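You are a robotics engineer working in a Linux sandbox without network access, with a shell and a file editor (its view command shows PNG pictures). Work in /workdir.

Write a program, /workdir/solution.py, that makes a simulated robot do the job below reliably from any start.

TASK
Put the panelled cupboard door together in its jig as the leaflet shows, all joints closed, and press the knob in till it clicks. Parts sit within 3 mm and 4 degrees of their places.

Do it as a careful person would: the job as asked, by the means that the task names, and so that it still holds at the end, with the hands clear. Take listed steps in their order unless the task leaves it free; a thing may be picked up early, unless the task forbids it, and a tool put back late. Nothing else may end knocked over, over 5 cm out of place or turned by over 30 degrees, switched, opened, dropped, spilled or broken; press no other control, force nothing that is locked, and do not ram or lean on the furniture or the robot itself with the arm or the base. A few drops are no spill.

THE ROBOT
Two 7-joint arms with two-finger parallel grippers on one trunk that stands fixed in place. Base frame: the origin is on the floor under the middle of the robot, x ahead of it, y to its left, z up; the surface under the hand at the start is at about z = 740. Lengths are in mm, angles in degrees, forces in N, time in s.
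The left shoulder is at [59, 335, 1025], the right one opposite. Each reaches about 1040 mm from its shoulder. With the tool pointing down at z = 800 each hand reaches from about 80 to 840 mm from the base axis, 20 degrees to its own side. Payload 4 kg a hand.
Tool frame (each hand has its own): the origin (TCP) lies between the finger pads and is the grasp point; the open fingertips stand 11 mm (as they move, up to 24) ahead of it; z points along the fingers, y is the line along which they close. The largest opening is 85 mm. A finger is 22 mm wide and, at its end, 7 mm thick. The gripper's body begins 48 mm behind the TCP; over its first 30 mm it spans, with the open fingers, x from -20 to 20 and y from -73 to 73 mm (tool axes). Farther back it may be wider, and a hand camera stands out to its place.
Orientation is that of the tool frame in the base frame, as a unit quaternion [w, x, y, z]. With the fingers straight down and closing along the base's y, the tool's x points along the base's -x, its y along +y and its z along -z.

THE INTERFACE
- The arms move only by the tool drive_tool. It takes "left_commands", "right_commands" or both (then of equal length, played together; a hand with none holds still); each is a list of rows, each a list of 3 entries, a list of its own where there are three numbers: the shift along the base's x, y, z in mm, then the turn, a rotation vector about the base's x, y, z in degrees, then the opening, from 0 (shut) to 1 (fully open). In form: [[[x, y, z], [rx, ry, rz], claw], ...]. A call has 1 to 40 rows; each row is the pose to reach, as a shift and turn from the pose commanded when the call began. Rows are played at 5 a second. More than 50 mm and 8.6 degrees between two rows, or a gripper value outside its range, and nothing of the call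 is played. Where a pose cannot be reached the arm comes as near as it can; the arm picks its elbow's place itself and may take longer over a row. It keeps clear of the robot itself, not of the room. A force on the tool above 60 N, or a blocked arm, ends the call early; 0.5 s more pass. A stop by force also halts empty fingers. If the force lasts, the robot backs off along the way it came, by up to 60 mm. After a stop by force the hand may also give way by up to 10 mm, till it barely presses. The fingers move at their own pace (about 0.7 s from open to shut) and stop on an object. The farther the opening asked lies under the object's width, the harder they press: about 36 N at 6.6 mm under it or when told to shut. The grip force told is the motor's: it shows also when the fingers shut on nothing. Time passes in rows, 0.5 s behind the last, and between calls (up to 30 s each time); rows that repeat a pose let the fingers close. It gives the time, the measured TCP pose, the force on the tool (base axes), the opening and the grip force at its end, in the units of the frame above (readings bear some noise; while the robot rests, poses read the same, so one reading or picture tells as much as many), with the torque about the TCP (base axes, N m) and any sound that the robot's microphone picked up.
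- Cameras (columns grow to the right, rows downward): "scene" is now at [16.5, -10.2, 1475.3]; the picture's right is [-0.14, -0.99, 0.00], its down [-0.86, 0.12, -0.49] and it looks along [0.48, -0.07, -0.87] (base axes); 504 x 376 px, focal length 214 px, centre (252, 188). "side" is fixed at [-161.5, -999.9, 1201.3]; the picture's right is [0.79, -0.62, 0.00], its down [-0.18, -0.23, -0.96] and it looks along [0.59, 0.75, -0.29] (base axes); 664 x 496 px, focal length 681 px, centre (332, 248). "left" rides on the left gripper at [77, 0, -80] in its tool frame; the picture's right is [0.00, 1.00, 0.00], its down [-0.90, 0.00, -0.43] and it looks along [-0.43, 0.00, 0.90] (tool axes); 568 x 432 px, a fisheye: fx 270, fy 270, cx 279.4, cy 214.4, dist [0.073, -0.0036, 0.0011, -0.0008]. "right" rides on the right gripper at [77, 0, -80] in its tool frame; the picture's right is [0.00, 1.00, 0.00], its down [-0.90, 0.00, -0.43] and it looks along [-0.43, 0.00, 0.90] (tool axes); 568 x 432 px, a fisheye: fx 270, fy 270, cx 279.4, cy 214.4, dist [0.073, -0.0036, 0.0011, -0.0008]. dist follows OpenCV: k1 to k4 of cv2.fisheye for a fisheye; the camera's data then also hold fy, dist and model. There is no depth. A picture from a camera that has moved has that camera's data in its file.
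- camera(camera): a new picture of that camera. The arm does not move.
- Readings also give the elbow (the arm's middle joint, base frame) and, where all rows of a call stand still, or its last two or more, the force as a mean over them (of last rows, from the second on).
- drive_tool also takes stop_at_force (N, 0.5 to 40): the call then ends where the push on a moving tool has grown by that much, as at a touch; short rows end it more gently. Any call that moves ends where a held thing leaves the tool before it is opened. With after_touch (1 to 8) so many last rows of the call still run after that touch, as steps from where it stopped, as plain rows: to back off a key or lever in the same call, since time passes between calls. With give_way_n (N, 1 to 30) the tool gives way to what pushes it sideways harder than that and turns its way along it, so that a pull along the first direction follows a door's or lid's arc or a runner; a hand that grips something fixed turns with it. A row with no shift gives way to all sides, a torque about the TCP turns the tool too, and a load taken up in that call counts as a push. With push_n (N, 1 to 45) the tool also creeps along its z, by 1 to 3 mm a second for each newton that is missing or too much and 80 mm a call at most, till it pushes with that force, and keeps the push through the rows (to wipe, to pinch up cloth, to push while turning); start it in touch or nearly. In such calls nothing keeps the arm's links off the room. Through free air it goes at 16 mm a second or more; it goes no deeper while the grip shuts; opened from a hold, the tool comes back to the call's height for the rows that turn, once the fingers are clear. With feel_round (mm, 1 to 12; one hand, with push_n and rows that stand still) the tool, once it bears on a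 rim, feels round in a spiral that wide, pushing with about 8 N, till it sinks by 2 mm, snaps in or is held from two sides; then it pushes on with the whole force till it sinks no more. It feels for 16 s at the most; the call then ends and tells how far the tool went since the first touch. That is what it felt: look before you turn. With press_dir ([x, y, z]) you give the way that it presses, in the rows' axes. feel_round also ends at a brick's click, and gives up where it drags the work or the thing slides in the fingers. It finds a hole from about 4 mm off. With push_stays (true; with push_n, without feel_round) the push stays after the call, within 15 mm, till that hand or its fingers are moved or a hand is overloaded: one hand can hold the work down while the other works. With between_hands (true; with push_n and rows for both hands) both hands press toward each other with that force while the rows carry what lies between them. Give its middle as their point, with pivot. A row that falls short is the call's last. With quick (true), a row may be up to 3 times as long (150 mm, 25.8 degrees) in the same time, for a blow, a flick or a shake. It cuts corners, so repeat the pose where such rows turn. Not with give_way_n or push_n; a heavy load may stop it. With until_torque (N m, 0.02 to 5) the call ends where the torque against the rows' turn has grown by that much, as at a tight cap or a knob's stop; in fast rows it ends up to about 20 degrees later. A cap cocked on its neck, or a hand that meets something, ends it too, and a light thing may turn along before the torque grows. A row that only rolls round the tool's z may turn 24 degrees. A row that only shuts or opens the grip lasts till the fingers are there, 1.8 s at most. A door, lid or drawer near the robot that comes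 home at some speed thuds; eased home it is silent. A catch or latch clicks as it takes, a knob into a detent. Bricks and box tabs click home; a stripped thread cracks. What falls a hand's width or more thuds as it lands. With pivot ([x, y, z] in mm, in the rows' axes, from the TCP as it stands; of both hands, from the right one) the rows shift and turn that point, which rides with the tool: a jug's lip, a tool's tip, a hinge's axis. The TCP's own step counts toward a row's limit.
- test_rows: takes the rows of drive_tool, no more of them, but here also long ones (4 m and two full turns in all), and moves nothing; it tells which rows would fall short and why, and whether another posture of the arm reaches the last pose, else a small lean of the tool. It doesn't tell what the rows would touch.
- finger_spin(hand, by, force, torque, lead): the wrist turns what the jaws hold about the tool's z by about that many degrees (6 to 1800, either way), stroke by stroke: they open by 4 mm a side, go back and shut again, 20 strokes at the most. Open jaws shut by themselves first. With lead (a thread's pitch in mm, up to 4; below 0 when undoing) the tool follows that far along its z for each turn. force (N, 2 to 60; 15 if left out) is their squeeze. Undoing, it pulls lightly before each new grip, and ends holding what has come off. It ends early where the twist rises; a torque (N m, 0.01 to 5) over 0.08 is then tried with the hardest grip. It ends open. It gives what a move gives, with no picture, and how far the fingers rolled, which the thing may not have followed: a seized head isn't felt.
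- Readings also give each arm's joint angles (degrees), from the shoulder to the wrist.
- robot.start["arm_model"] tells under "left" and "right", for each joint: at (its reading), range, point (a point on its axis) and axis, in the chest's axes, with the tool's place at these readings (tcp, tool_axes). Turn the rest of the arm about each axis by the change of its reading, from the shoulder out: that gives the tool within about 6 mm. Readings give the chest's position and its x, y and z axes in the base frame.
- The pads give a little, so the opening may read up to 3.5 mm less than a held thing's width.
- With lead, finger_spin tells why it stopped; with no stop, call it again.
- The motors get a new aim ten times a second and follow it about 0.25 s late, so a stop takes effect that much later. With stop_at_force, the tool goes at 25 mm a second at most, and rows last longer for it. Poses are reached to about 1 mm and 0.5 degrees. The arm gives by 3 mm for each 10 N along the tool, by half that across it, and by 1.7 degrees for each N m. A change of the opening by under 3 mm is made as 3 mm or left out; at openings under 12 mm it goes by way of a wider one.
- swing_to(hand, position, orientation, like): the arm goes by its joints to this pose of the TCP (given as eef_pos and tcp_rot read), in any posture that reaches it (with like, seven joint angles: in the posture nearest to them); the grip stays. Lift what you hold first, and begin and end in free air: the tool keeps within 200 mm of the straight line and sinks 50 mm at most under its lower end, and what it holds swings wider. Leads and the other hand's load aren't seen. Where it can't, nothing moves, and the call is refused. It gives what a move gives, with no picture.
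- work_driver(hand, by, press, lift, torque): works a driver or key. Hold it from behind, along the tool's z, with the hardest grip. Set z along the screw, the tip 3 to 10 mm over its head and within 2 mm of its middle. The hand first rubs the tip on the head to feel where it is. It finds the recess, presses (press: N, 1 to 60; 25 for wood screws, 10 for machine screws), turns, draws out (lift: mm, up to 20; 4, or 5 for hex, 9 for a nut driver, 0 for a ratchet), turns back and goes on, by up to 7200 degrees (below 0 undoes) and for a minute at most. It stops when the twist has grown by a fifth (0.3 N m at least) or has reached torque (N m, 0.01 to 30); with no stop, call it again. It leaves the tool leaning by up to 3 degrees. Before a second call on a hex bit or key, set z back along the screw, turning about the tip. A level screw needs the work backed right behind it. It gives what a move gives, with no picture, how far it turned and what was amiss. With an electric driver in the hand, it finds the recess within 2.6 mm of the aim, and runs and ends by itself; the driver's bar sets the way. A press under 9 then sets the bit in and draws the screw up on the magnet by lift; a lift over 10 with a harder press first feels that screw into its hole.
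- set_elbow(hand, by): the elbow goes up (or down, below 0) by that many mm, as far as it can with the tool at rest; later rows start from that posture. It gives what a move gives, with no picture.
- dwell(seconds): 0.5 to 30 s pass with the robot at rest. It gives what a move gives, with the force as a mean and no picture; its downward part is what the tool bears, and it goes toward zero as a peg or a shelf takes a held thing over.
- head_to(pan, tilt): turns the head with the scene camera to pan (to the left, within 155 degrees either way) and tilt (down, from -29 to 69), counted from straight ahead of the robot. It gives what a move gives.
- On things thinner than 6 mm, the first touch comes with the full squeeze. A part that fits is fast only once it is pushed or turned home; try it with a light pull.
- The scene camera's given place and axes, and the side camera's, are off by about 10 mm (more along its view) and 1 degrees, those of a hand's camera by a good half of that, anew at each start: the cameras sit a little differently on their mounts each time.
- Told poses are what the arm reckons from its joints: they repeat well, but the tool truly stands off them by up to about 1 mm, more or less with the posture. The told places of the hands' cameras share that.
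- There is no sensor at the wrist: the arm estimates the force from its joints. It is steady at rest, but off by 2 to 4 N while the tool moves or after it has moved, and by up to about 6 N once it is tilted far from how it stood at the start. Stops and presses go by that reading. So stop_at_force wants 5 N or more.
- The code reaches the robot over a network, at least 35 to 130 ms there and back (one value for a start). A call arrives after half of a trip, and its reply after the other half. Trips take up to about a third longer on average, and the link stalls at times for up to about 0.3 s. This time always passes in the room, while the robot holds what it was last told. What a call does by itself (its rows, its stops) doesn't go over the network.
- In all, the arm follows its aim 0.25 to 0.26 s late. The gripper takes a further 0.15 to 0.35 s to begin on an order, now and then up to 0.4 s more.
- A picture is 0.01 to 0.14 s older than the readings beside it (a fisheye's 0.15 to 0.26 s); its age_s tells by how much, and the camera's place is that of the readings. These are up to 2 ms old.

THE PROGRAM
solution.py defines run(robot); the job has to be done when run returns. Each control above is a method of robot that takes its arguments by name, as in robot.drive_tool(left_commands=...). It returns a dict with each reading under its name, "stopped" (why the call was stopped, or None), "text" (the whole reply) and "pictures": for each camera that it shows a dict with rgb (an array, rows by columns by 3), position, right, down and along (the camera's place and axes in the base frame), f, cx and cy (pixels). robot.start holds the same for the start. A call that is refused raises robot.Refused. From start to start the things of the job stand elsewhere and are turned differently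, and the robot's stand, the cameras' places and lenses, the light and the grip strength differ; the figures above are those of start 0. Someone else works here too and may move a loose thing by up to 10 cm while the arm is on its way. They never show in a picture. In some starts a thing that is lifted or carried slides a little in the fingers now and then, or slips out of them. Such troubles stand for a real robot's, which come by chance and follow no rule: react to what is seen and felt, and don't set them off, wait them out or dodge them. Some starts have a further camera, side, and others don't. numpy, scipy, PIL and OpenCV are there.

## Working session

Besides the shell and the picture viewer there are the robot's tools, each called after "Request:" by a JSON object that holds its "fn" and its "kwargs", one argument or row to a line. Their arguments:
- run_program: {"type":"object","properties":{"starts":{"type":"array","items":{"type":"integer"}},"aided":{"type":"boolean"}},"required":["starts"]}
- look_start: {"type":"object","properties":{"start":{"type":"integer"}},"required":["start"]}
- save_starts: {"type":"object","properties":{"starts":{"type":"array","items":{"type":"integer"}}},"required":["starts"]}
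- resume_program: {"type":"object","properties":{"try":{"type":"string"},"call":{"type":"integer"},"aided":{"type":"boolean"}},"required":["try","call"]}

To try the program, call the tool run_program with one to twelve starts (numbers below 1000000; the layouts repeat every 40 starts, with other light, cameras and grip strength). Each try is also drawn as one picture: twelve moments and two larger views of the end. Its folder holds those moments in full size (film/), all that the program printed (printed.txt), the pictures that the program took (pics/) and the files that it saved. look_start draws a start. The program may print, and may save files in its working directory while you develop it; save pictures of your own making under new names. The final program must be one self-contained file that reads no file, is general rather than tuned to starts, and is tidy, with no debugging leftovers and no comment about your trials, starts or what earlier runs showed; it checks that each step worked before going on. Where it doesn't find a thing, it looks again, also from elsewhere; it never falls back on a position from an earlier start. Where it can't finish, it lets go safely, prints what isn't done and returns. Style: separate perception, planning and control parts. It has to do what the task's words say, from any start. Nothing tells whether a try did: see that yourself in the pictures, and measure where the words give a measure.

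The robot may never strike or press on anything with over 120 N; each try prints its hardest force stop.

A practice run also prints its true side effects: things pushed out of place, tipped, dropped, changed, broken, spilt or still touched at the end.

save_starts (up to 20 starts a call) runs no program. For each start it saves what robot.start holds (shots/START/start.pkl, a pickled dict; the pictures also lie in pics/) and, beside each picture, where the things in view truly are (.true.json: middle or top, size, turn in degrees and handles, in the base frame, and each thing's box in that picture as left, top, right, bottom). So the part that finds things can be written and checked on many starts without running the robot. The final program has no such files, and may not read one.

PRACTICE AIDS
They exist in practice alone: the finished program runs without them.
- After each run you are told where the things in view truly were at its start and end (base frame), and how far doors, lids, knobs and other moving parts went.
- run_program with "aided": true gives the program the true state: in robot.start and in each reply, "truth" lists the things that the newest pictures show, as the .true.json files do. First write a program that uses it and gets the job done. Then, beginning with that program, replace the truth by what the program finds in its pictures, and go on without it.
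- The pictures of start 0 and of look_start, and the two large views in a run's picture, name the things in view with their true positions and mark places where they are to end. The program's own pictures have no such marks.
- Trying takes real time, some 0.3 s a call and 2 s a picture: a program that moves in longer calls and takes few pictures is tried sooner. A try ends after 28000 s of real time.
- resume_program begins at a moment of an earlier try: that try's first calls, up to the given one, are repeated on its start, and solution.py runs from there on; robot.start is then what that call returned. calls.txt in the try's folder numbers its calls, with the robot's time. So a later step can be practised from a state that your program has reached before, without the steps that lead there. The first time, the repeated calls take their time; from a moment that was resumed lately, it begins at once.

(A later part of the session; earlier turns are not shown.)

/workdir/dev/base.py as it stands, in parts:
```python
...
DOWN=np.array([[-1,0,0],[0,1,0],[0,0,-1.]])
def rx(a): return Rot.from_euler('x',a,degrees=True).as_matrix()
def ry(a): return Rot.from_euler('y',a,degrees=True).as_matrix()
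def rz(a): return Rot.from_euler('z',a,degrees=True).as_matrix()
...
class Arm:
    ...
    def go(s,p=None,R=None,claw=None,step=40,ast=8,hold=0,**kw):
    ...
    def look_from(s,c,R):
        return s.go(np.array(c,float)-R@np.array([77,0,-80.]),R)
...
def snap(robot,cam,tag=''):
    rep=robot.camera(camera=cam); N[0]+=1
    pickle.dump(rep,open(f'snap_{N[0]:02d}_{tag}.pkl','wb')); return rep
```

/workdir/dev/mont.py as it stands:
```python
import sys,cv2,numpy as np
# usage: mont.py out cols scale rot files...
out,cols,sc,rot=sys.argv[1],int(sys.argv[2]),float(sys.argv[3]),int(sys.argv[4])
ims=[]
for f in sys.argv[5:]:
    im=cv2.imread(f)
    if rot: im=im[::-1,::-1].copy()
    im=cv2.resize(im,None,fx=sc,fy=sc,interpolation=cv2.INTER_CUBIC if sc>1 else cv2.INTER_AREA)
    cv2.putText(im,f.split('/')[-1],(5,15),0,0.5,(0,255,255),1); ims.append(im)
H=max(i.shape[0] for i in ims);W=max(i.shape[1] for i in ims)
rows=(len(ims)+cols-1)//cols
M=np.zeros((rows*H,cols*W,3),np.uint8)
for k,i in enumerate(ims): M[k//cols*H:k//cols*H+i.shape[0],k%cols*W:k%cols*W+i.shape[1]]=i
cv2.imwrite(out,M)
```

View /tmp/a.png

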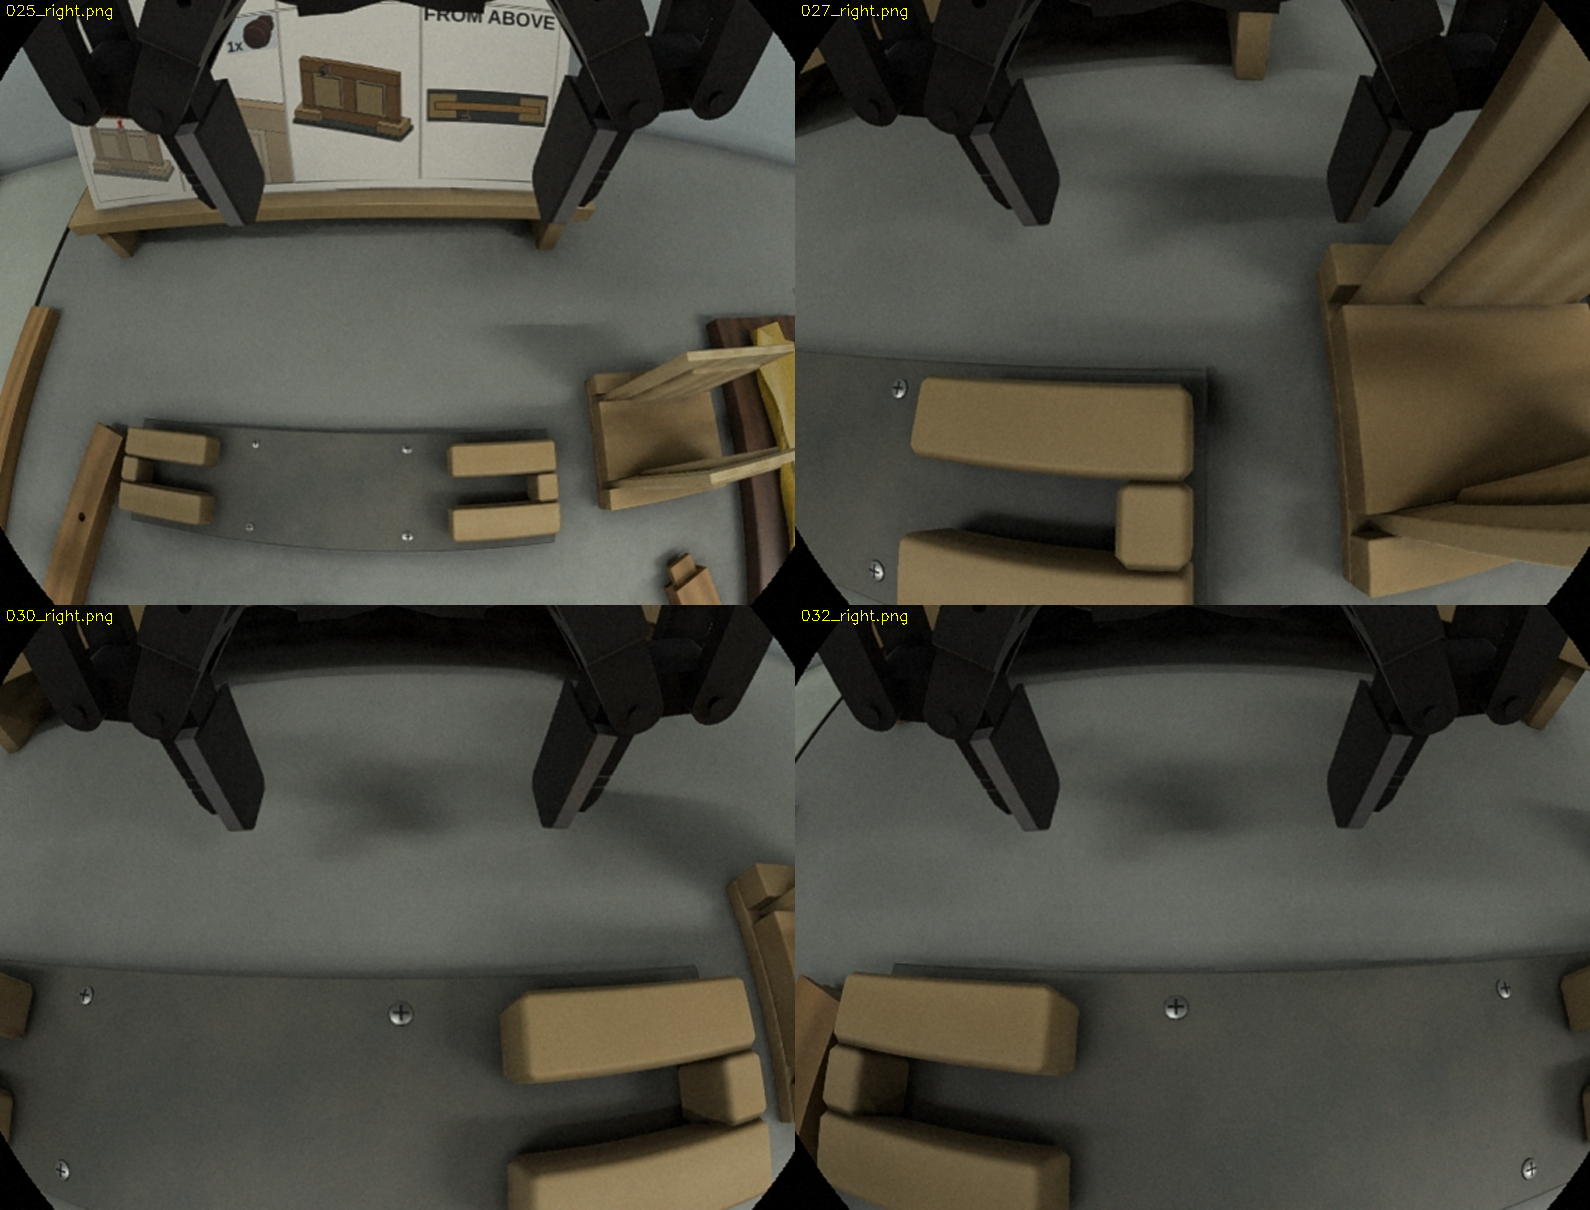

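View /tmp/b.png

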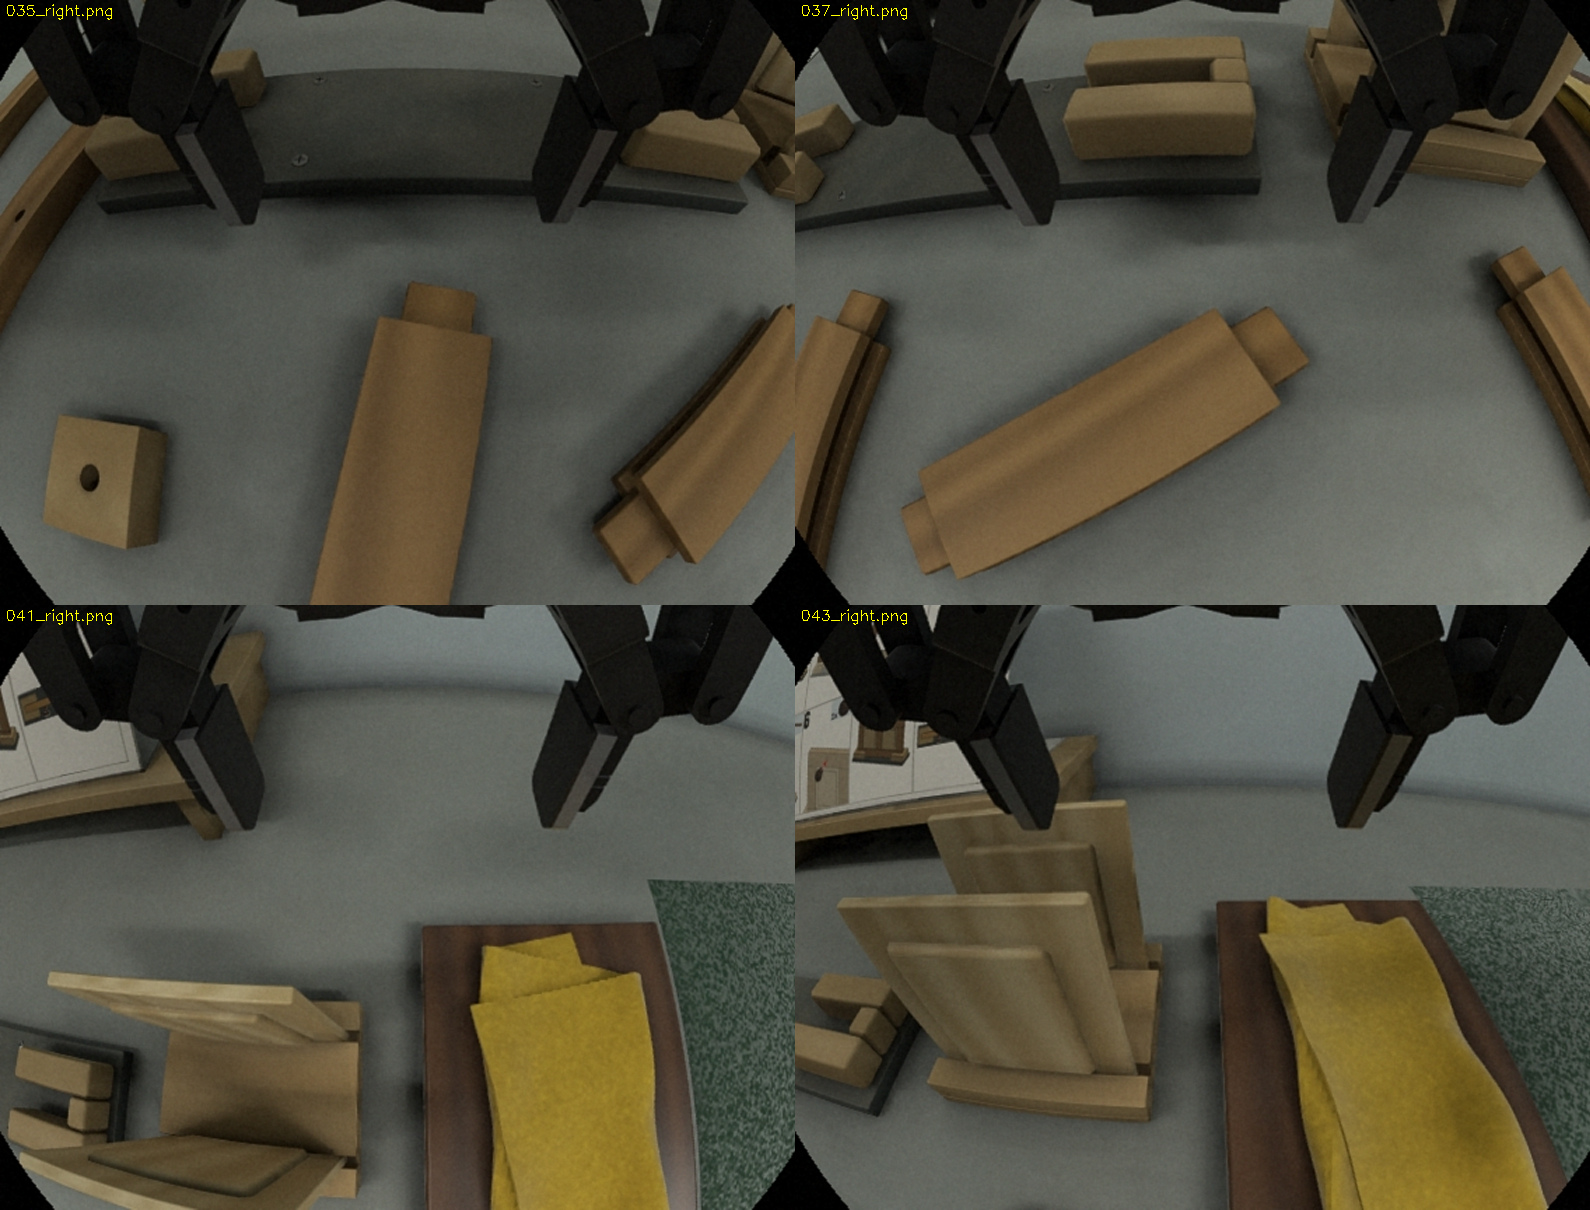

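```bash
cd /workdir; cat dev/base.py > solution.py; cat >> solution.py <<'E'
def info(rep,h):
    print(h,rep['clock'],rep[h+'_eef_pos'],rep[h+'_contact_force'],rep[h+'_torque'],rep[h+'_finger_gap'],rep[h+'_finger_force'],rep[h+'_joint angles'],[ (t['name'],t['centre'],t.get('yaw'),t.get('tilt')) for t in rep['truth'] if 'plain' in t['name']])
def run(robot):
    L=Arm(robot,'left'); Rr=Arm(robot,'right')
    R=rz(-4)@DOWN
    L.go([618,327,860],R,claw=0.7); snap(robot,'left','st')
    info(L.go([618,327,766],R),'left')
    info(L.go(claw=0,hold=5),'left'); snap(robot,'left','st')
    info(L.go([618,327,900],R),'left')
    c=np.array([500,0,950.])
    RL=rx(-45)@DOWN
    info(L.go(c,RL),'left')
    s=c+RL[:,2]*16
    for flip in (0,1):
        RR=rx(45)@ry(25.5)@DOWN
        w=rx(45)@np.array([0,0,1.])
        for dx,d in ((0,230),(-120,130),(0,150),(120,130)):
            info(Rr.look_from(s+w*d+[dx,0,0],RR),'right'); snap(robot,'right','groove')
        snap(robot,'scene'); snap(robot,'side')
        Rr.look_from(s+w*380,RR)
        if not flip:
            info(L.go(c,RL@rz(-90)),'left')
            info(L.go(c,RL@rz(-180)),'left')
E
```

```text
(no output)
```

Request:
{"fn": "run_program", "kwargs": {
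  "starts": [0],
  "aided": true
}}

```text
start 0: the program ran to its end; ended at 35 s after 31 calls; force stops 0; side effects: pd hinge stile is still touched; picture: runs/005_start0/film.png
truly, at the start (base frame, mm): plain oak stile middle [618.0, 327.0, 750.0], turned -4.0 degrees; drilled oak stile middle [503.0, 204.0, 750.0], turned -16.0 degrees; oak end rail middle [449.0, -24.0, 750.0], turned -102.0 degrees; oak end rail middle [471.0, -351.0, 750.0], turned 112.0 degrees; oak double grooved rail middle [466.0, -152.0, 750.0], turned -149.0 degrees; raised ash panel middle [613.0, -315.0, 808.0], turned -90.0 degrees; raised ash panel middle [683.0, -315.0, 808.0], turned -90.0 degrees; turned walnut knob middle [373.0, -135.0, 751.0], turned -102.0 degrees; yellow duster middle [573.0, -497.0, 765.0], its own corners [[450.0, -554.0, 761.0], [402.0, -488.0, 761.0], [698.0, -437.0, 774.0], [745.0, -509.0, 761.0]], 37% lying open; polished walnut board middle [573.0, -497.0, 750.0], turned -90.0 degrees
truly, at the end (base frame, mm): plain oak stile middle [577.0, 12.0, 934.0], turned -170.0 degrees; drilled oak stile middle [503.0, 204.0, 750.0], turned -16.0 degrees; oak end rail middle [449.0, -24.0, 750.0], turned -102.0 degrees; oak end rail middle [471.0, -351.0, 750.0], turned 112.0 degrees; oak double grooved rail middle [466.0, -152.0, 750.0], turned -149.0 degrees; raised ash panel middle [613.0, -315.0, 808.0], turned -90.0 degrees; raised ash panel middle [683.0, -315.0, 808.0], turned -90.0 degrees; turned walnut knob middle [373.0, -135.0, 751.0], turned -102.0 degrees; leaflet middle [937.0, -10.0, 953.0], turned -90.0 degrees
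, [618.0, 327.0, 750.0], -4.0, 0)]
left 5.5 [618.2, 326.6, 766.1] [0.8, -0.1, -0.8] [0.13, 0.14, -0.06] 35.8 36.4 [-15.5, 55.4, -29.7, 80.8, 31.3, 52.1, 161.2] [('plain oak stile', [618.0, 326.0, 750.0], -4.0, 0)]
left 7.0 [617.5, 326.5, 899.9] [1.0, 1.5, -1.7] [-0.09, 0.37, 0.12] 35.8 36.1 [-17.4, 45.6, -34.8, 73.6, 26.0, 68.8, 165.4] [('plain oak stile', [617.0, 326.0, 884.0], -4.0, 0)]
left 9.6 [499.6, -0.5, 949.8] [0.0, -1.4, -2.1] [0.28, 0.27, 0.16] 35.8 35.8 [-22.7, 50.0, -64.0, 99.0, 4.3, 33.0, 155.2] [('plain oak stile', [499.0, -12.0, 938.0], 0.0, 45)]
right 11.7 [535.2, -99.7, 1026.7] [-5.4, 1.6, -1.7] [0.16, -0.33, -0.33] 85.1 0.1 [-21.4, 66.8, -79.6, 57.8, 14.7, 91.7, 152.7] [('plain oak stile', [499.0, -11.0, 939.0], 0.0, 45)]
right 13.1 [415.0, -29.0, 956.3] [-5.1, 0.7, -1.7] [0.19, -0.3, -0.37] 85.1 0.0 [-24.9, 65.7, -79.3, 90.7, 15.3, 62.7, 146.5] [('plain oak stile', [499.0, -12.0, 939.0], 0.0, 45)]
right 14.6 [509.1, -36.0, 969.6] [-44.4, 5.2, 0.2] [0.11, -1.44, 1.4] 83.8 0.0 [-16.0, 69.9, -77.6, 64.2, 17.3, 82.8, 154.4] [('plain oak stile', [532.0, -6.0, 942.0], 4.0, 46)]
right 16.6 [643.4, -30.6, 957.2] [-5.1, 0.4, -1.2] [0.23, -0.38, -0.41] 85.1 0.1 [8.0, 80.5, -71.2, 1.6, 20.6, 114.4, 165.5] [('plain oak stile', [499.0, -12.0, 939.0], 0.0, 45)]
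left 23.0 [499.9, -0.6, 949.8] [-1.6, -0.6, -1.6] [0.35, 0.22, 0.38] 35.8 35.8 [-13.3, 39.8, -43.2, 99.7, -28.2, 36.0, 92.7] [('plain oak stile', [499.0, -12.0, 938.0], 90.0, 45)]
left 25.9 [500.2, -0.3, 950.2] [-0.9, -0.9, -2.9] [0.21, 0.1, 0.04] 35.8 36.5 [-0.5, 34.2, -21.8, 100.2, -47.7, 44.0, 18.0] [('plain oak stile', [500.0, -12.0, 938.0], 180.0, 45)]
right 28.1 [523.4, -101.7, 1028.6] [-5.2, 0.6, -1.6] [0.29, -0.35, -0.35] 85.1 0.0 [-22.9, 65.3, -78.6, 61.1, 12.8, 89.8, 153.1] [('plain oak stile', [500.0, -12.0, 938.0], 180.0, 45)]
right 30.3 [403.8, -30.0, 956.7] [-3.9, 1.3, -0.7] [0.12, -0.41, -0.5] 85.1 0.1 [-25.7, 65.1, -79.4, 93.1, 14.7, 61.1, 146.4] [('plain oak stile', [500.0, -12.0, 938.0], 180.0, 45)]
right 31.7 [504.0, -37.9, 968.6] [-36.0, 2.8, -1.9] [0.0, -1.68, 0.5] 83.5 0.0 [-17.1, 69.5, -77.3, 66.3, 16.7, 81.2, 153.5] [('plain oak stile', [527.0, -3.0, 939.0], -176.0, 44)]
STOP stopped in row 3 (left hand): the arm was blocked (hand on the other arm); the commanded pose is now the measured one
right 33.0 [550.7, -29.9, 963.6] [-4.1, 2.7, -1.5] [0.0, -0.27, -0.16] 85.8 0.5 [-10.6, 72.4, -75.5, 51.3, 17.8, 89.6, 157.6] [('plain oak stile', [578.0, 13.0, 935.0], -170.0, 43)]
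```

```bash
cd /workdir; P=runs/005_start0/pics; ls $P/*.png | xargs -n1 basename | tr '\n' ' '; F=($(ls $P/*right.png)); python3 dev/mont.py /tmp/a.png 3 1 1 ${F[1]} ${F[2]} ${F[4]} ${F[5]} ${F[6]} $(ls $P/*side.png | tail -1)
```

```text
000_left.png 000_right.png 000_scene.png 000_side.png 002_left.png 006_left.png 011_right.png 013_right.png 015_right.png 017_right.png 018_scene.png 019_side.png 026_right.png 028_right.png 030_right.png 032_right.png 033_scene.png 034_side.png 
```

View /tmp/a.png

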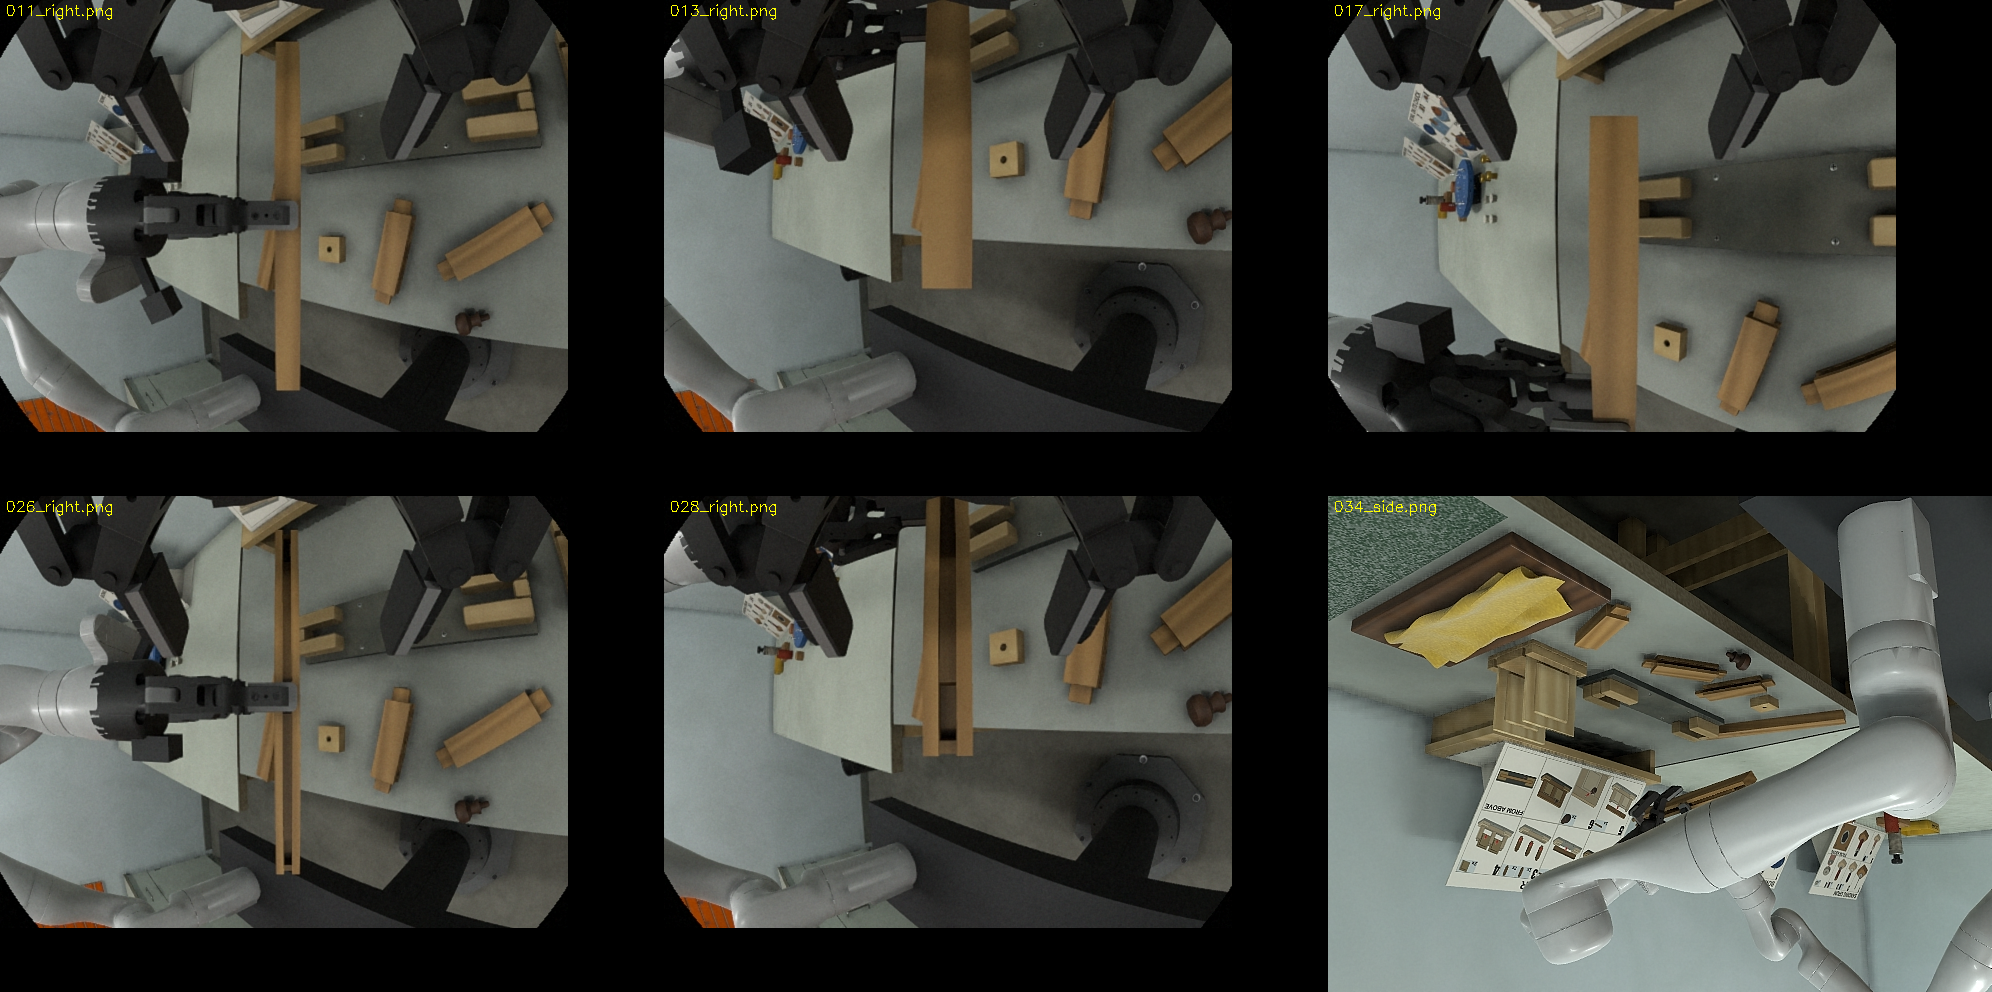

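```bash
cd /workdir; cat > dev/geo.py <<'E'
import numpy as np, cv2, pickle, json
from scipy.spatial.transform import Rotation as Rot
def rx(a): return Rot.from_euler('x',a,degrees=True).as_matrix()
def ry(a): return Rot.from_euler('y',a,degrees=True).as_matrix()
def rz(a): return Rot.from_euler('z',a,degrees=True).as_matrix()
def q2R(q): return Rot.from_quat([q[1],q[2],q[3],q[0]]).as_matrix()
def load(png):
    c=json.load(open(png[:-4]+'.json'))
    for k in ('position','right','down','along'): c[k]=np.array(c[k],float)
    c['rgb']=cv2.imread(png)[:,:,::-1].copy(); return c
def proj(c,P):
    P=np.asarray(P,float)-c['position']
    x,y,z=P@c['right'],P@c['down'],P@c['along']
    if c.get('model')=='fisheye':
        r=np.hypot(x,y)+1e-9; t=np.arctan2(r,z); k=c['dist']; t2=t*t
        td=t*(1+t2*(k[0]+t2*(k[1]+t2*(k[2]+t2*k[3]))))
        return np.stack([c['cx']+c['f']*td*x/r,c['cy']+c['fy']*td*y/r],-1)
    return np.stack([c['cx']+c['f']*x/z,c['cy']+c['f']*y/z],-1)
def rect(c,o,u,v,ur,vr,s):
    U,V=np.meshgrid(np.arange(ur[0],ur[1],1/s),np.arange(vr[0],vr[1],1/s))
    P=np.array(o)+U[...,None]*np.array(u)+V[...,None]*np.array(v)
    m=proj(c,P).astype(np.float32)
    return cv2.remap(c['rgb'],m[...,0],m[...,1],cv2.INTER_CUBIC)
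def grid(im,ur,vr,s,step=10,gain=1.0):
    im=np.clip(im*gain,0,255).astype(np.uint8).copy()
    for u in range(int(np.ceil(ur[0]/step))*step,int(ur[1]),step):
        x=int(round((u-ur[0])*s)); cv2.line(im,(x,0),(x,8),(255,255,0)); cv2.putText(im,str(u),(x-8,20),0,0.35,(255,255,0))
        for v in range(int(np.ceil(vr[0]/step))*step,int(vr[1]),step):
            cv2.circle(im,(x,int(round((v-vr[0])*s))),1,(0,255,255),-1)
    for v in range(int(np.ceil(vr[0]/step))*step,int(vr[1]),step):
        y=int(round((v-vr[0])*s)); cv2.line(im,(0,y),(8,y),(255,255,0)); cv2.putText(im,str(v),(10,y+4),0,0.35,(255,255,0))
    return im
def save(f,*ims,axis=0):
    if axis==0:
        W=max(i.shape[1] for i in ims); ims=[np.pad(i,((0,2),(0,W-i.shape[1]),(0,0))) for i in ims]
    else:
        H=max(i.shape[0] for i in ims); ims=[np.pad(i,((0,H-i.shape[0]),(0,2),(0,0))) for i in ims]
    cv2.imwrite(f,np.concatenate(ims,axis)[:,:,::-1])
E
cat > /tmp/m.py <<'E'
import sys; sys.path.insert(0,'dev')
from geo import *
P='runs/005_start0/pics/'
w=rx(45)@np.array([0,0,1.]); t=rx(-45)@np.array([0,0,1.])
o=np.array([500,-11.7,938.3])
a=grid(rect(load(P+'026_right.png'),o+18*w,[1,0,0],-t,(-165,165),(-25,25),4.5),(-165,165),(-25,25),4.5,gain=1.5)
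b=grid(rect(load(P+'028_right.png'),o+18*w,[1,0,0],-t,(-160,-70),(-17,17),16),(-160,-70),(-17,17),16,5,gain=1.5)
c=grid(rect(load(P+'026_right.png'),o,[1,0,0],-t,(-130,130),(-200,20),3),(-130,130),(-200,20),3,20,gain=2.0)
save('/tmp/a.png',a,b,c)
E
python3 /tmp/m.py
```

```text
(no output)
```

View /tmp/a.png

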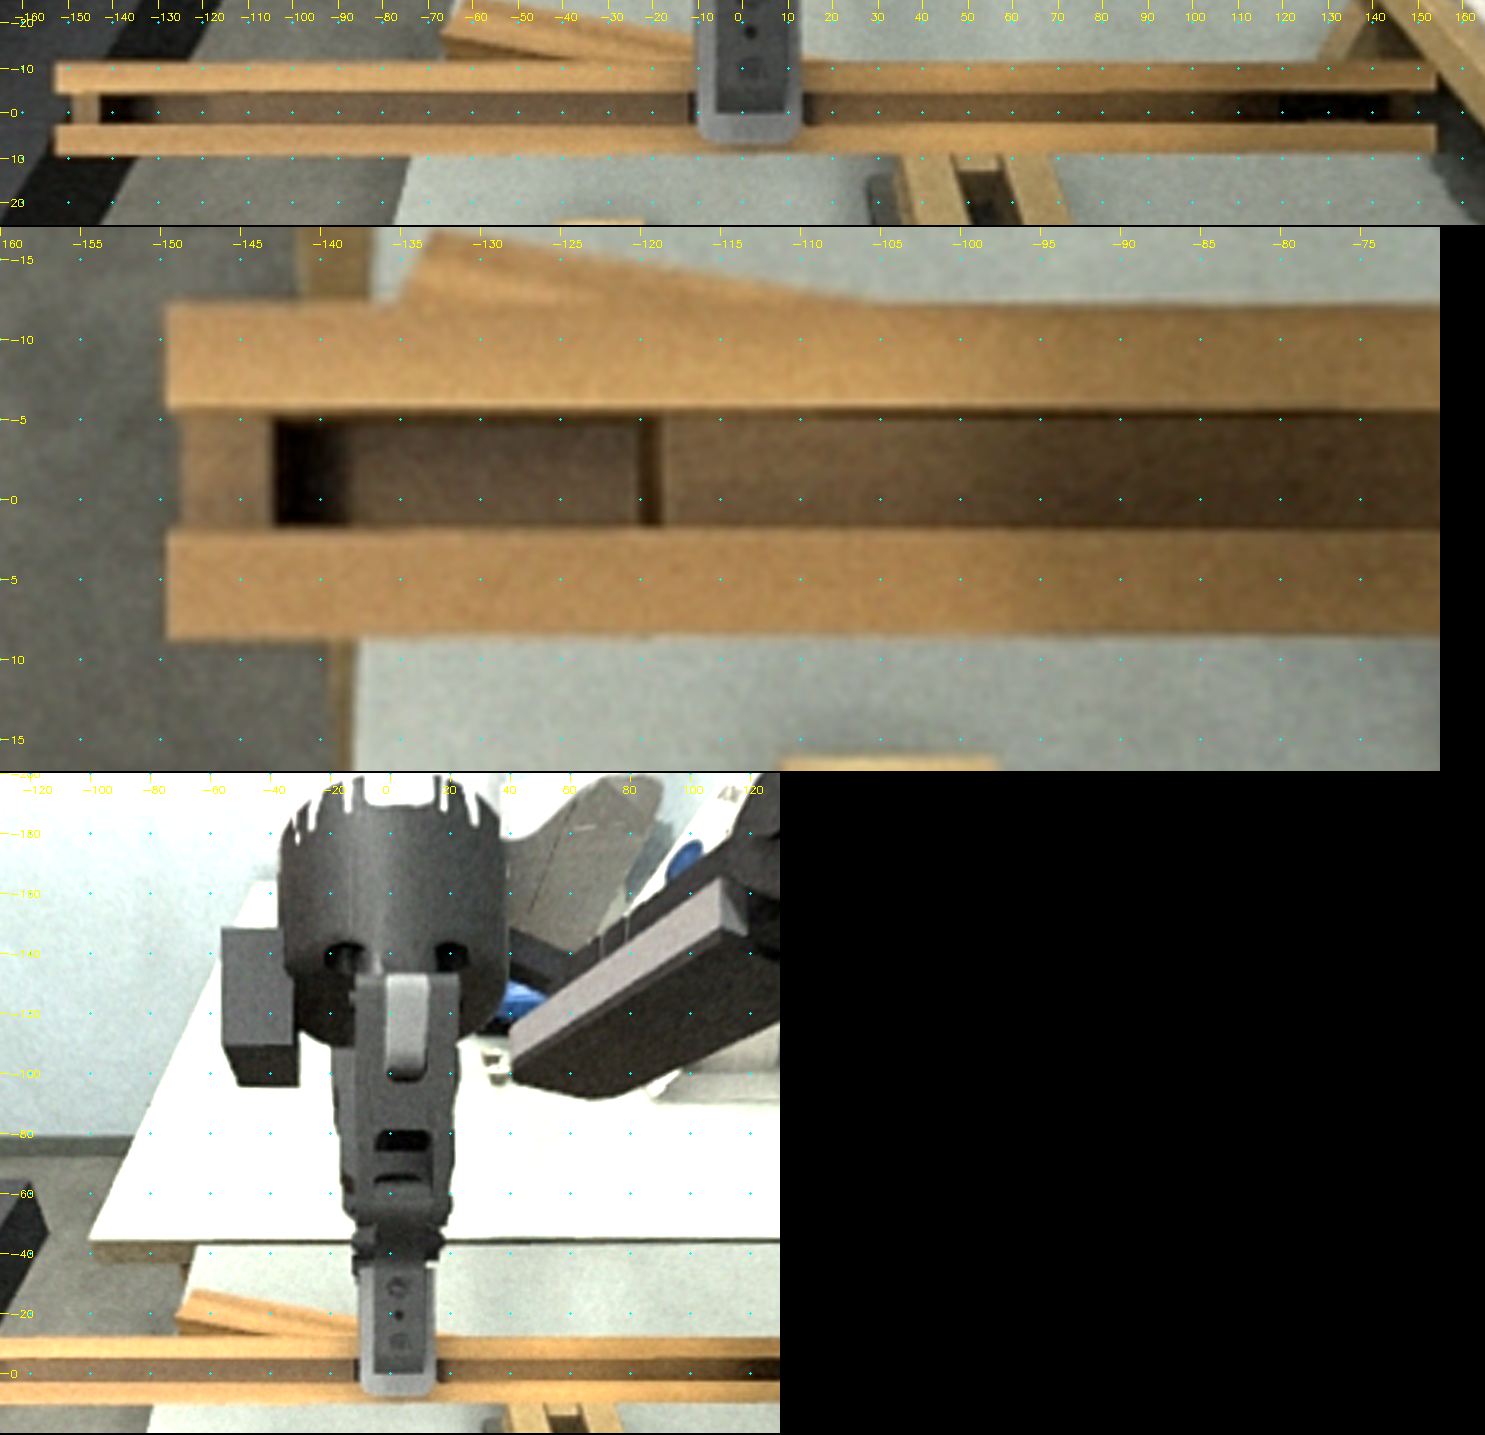

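```bash
cd /workdir; cat dev/base.py > solution.py; cat >> solution.py <<'E'
def info(rep,h,n):
    print(h,rep['clock'],rep[h+'_eef_pos'],rep[h+'_contact_force'],rep[h+'_finger_gap'],[ (t['centre'],t.get('yaw'),t.get('tilt')) for t in rep['truth'] if n in t['name']])
def run(robot):
    L=Arm(robot,'left'); Rr=Arm(robot,'right')
    # hole
    for c in ([575,183,885],[540,183,885]):
        L.look_from(c,DOWN); snap(robot,'left','hole')
    L.go([450,250,1000],DOWN)
    for c,R in (([373,-135,865],DOWN),([340,-135,865],DOWN)):
        Rr.look_from(c,R); snap(robot,'right','knob')
    Rr.go([450,-200,1000],DOWN)
    Rr.look_from([613,-315,995],DOWN); snap(robot,'right','panel')
    Rr.look_from([683,-315,995],DOWN); snap(robot,'right','panel')
    Rr.look_from([440,-315,900],ry(-30)@DOWN); snap(robot,'right','panel')
    Rr.go([450,-200,1000],DOWN)
    R=rz(-12)@DOWN
    Rr.go([449,-24,860],R,claw=0.7); snap(robot,'right','st')
    Rr.go([449,-24,766],R)
    info(Rr.go(claw=0,hold=5),'right','end rail'); snap(robot,'right','st')
    Rr.go([449,-24,900],R)
    c=np.array([480,-16,880.])
    R=rx(90)@DOWN
    info(Rr.go(c,R),'right','end rail')
    for cc in ([540,0,1035],[420,0,1035]):
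        L.look_from(cc,DOWN); snap(robot,'left','rail')
    L.go([480,100,1100],DOWN)
    info(Rr.go(c,R@rz(-90)),'right','end rail'); print(R@rz(-90))
    for cc in ([480,0,1070],[450,0,1070],[480,40,1070]):
        L.look_from(cc,DOWN); snap(robot,'left','rail')
    L.go([480,100,1100],DOWN)
    info(Rr.go(c,R@rz(180)),'right','end rail')
    for cc in ([540,0,1035],[420,0,1035]):
        L.look_from(cc,DOWN); snap(robot,'left','rail')
E
python3 - <<'E'
import sys; sys.path.insert(0,'/workdir/dev')
from base import *
print((rx(90)@DOWN@rz(-90)).round(2))
E
```

```text
[[-0. -1.  0.]
 [-0.  0.  1.]
 [-1.  0. -0.]]
```

Request:
{"fn": "run_program", "kwargs": {
  "starts": [0],
  "aided": true
}}

```text
start 0: the program ran to its end; ended at 48 s after 42 calls; force stops 0; side effects: pd rail is still touched; picture: runs/006_start0/film.png
truly, at the start (base frame, mm): plain oak stile middle [618.0, 327.0, 750.0], turned -4.0 degrees; drilled oak stile middle [503.0, 204.0, 750.0], turned -16.0 degrees; oak end rail middle [449.0, -24.0, 750.0], turned -102.0 degrees; oak end rail middle [471.0, -351.0, 750.0], turned 112.0 degrees; oak double grooved rail middle [466.0, -152.0, 750.0], turned -149.0 degrees; raised ash panel middle [613.0, -315.0, 808.0], turned -90.0 degrees; raised ash panel middle [683.0, -315.0, 808.0], turned -90.0 degrees; turned walnut knob middle [373.0, -135.0, 751.0], turned -102.0 degrees; yellow duster middle [573.0, -497.0, 765.0], its own corners [[450.0, -554.0, 761.0], [402.0, -488.0, 761.0], [698.0, -437.0, 774.0], [745.0, -509.0, 761.0]], 37% lying open; polished walnut board middle [573.0, -497.0, 750.0], turned -90.0 degrees
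truly, at the end (base frame, mm): plain oak stile middle [618.0, 327.0, 750.0], turned -4.0 degrees; drilled oak stile middle [503.0, 204.0, 750.0], turned -16.0 degrees; oak end rail middle [484.0, -4.0, 885.0], turned -4.0 degrees; oak end rail middle [471.0, -351.0, 750.0], turned 112.0 degrees; oak double grooved rail middle [466.0, -152.0, 750.0], turned -149.0 degrees; raised ash panel middle [613.0, -315.0, 808.0], turned -90.0 degrees; raised ash panel middle [683.0, -315.0, 808.0], turned -90.0 degrees; turned walnut knob middle [373.0, -135.0, 751.0], turned -102.0 degrees; leaflet middle [937.0, -10.0, 953.0], turned -90.0 degrees
right 25.6 [448.7, -24.3, 766.2] [-0.1, -0.3, -0.1] 35.8 [([449.0, -24.0, 750.0], -102.0, 0), ([471.0, -351.0, 750.0], 112.0, 0)]
right 30.1 [479.9, -16.2, 880.6] [-4.5, 2.7, 0.0] 35.8 [([480.0, 0.0, 881.0], 99.0, 90), ([471.0, -351.0, 750.0], 112.0, 0)]
right 38.1 [484.3, -21.2, 884.0] [-5.8, 2.4, -1.4] 35.8 [([485.0, -5.0, 884.0], -3.0, 89), ([471.0, -351.0, 750.0], 112.0, 0)]
[[-2.22044605e-16 -1.00000000e+00  0.00000000e+00]
 [-2.22044605e-16  4.93038066e-32  1.00000000e+00]
 [-1.00000000e+00  2.22044605e-16 -2.22044605e-16]]
right 44.5 [483.0, -20.8, 884.7] [-5.8, 1.8, -1.3] 35.8 [([484.0, -5.0, 885.0], -4.0, 89), ([471.0, -351.0, 750.0], 112.0, 0)]
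```

```bash
cd /workdir; P=runs/006_start0/pics; ls $P/*.png | xargs -n1 basename | tr '\n' ' '; F=($(ls $P/*right.png)); G=($(ls $P/*left.png)); python3 dev/mont.py /tmp/a.png 3 1 1 ${G[1]} ${F[1]} ${F[2]} ${F[3]} ${F[5]} ${F[7]} ${G[3]} ${G[5]} ${G[7]}
```

```text
000_left.png 000_right.png 000_scene.png 000_side.png 002_left.png 004_left.png 008_right.png 010_right.png 014_right.png 016_right.png 019_right.png 022_right.png 026_right.png 031_left.png 033_left.png 038_left.png 041_left.png 043_left.png 048_left.png 050_left.png 
```

View /tmp/a.png

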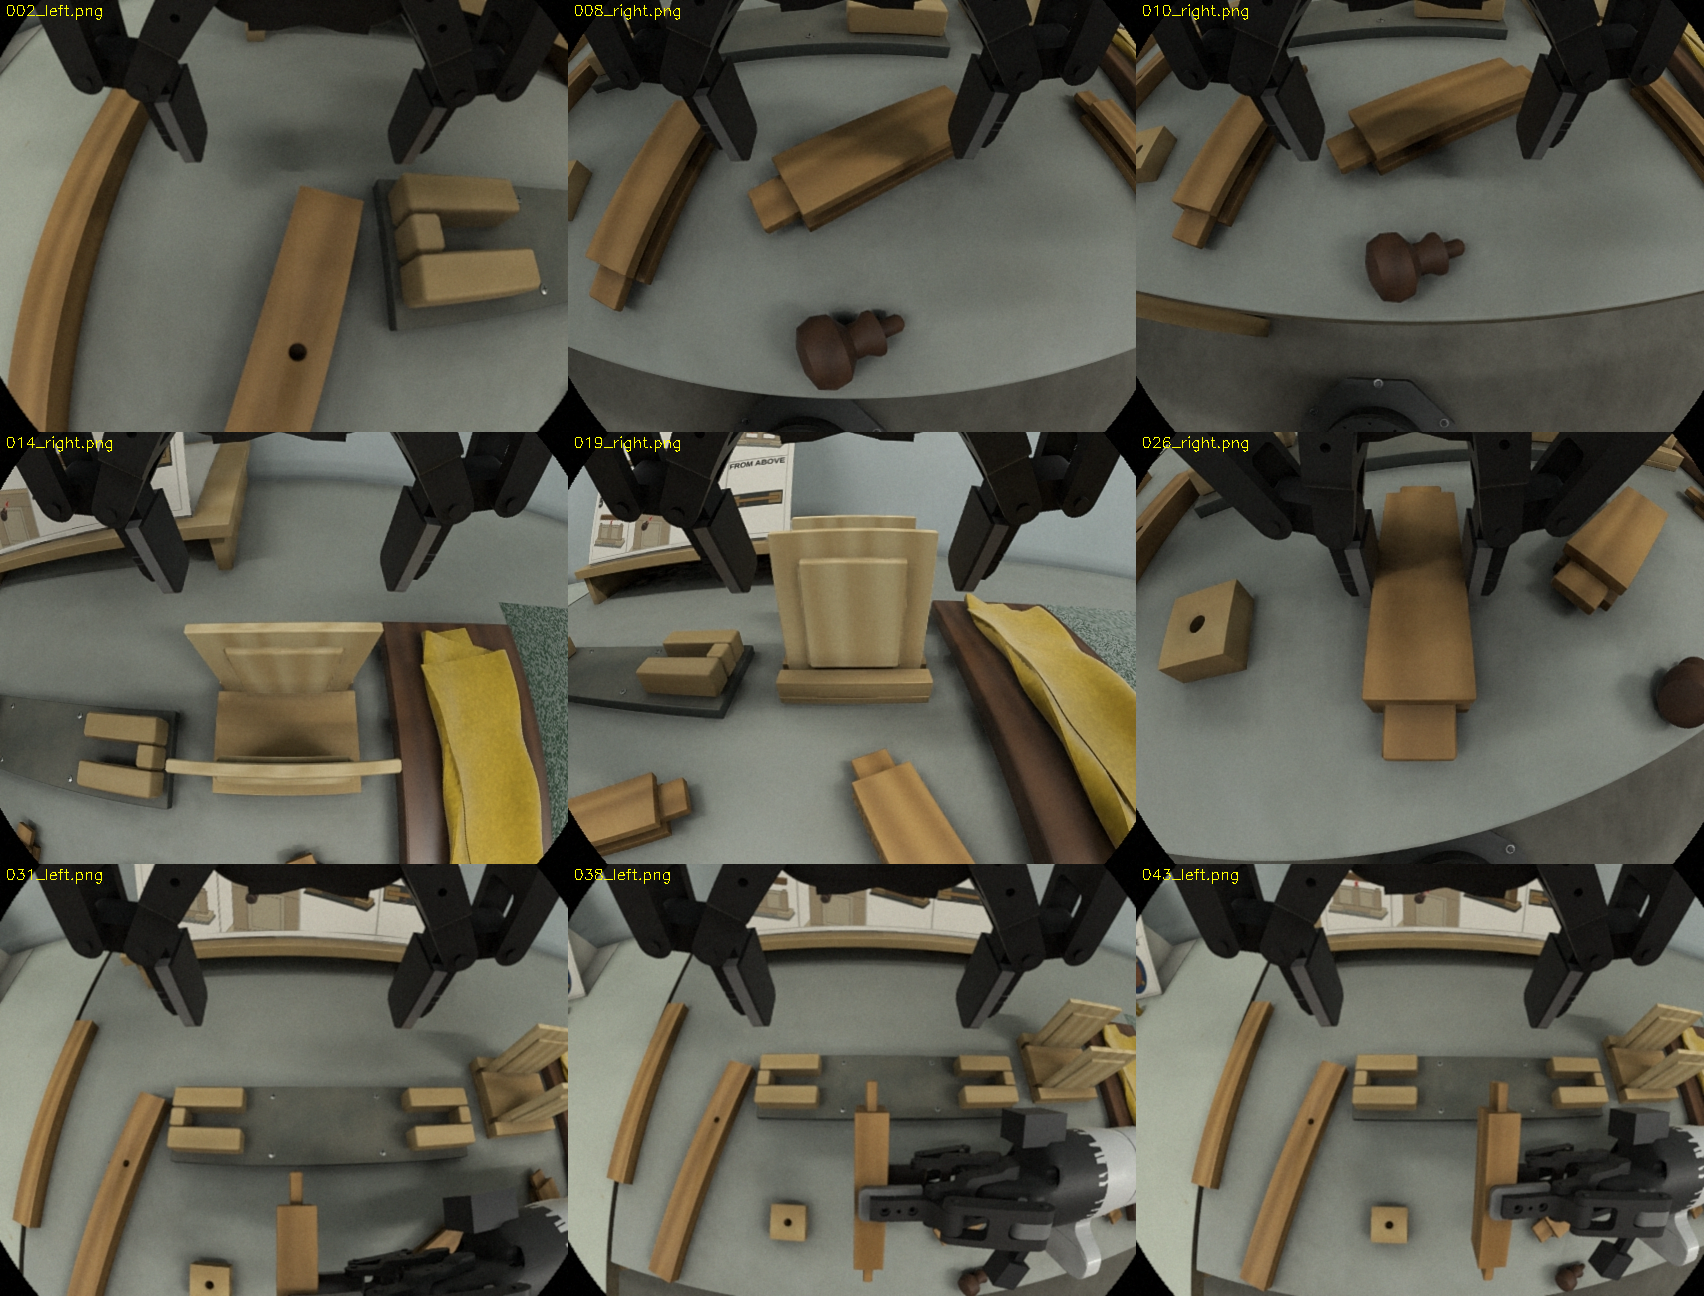

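```bash
cd /workdir; cat > /tmp/m.py <<'E'
import sys; sys.path.insert(0,'dev')
from geo import *
P='runs/006_start0/pics/'
def G(f,o,u,v,ur,vr,s,st=5,g=1.6): return grid(rect(load(P+f),o,u,v,ur,vr,s),ur,vr,s,st,g)
R=rz(-12)
a=G('026_right.png',[449,-24,753.3],R[:,0],R[:,1],(-82,-45),(-22,22),12)
b=G('031_left.png',[480,0,892],[1,0,0],[0,1,0],(45,82),(-22,22),12)
k=rz(-102)[:,1]
c=G('008_right.png',[373,-135,751],rz(-12)[:,1]*-1,rz(-12)[:,0],(-28,28),(-22,22),12,g=2.5)
r1=np.concatenate([a,b,c],1)
d=G('014_right.png',[613,-315,869],[0,1,0],[1,0,0],(-62,62),(-14,14),12)
R=rz(-16)
e=G('002_left.png',[503,204,760],R[:,0],R[:,1],(50,160),(-24,24),7)
f=G('019_right.png',[610,-315,808],[0,1,0],[0,0,-1],(-62,62),(-70,75),4,10,1.2)
e=np.pad(e,((0,f.shape[0]-e.shape[0]),(0,0),(0,0)))
save('/tmp/a.png',r1,d,np.concatenate([e,f],1))
E
python3 /tmp/m.py
```

```text
(no output)
```

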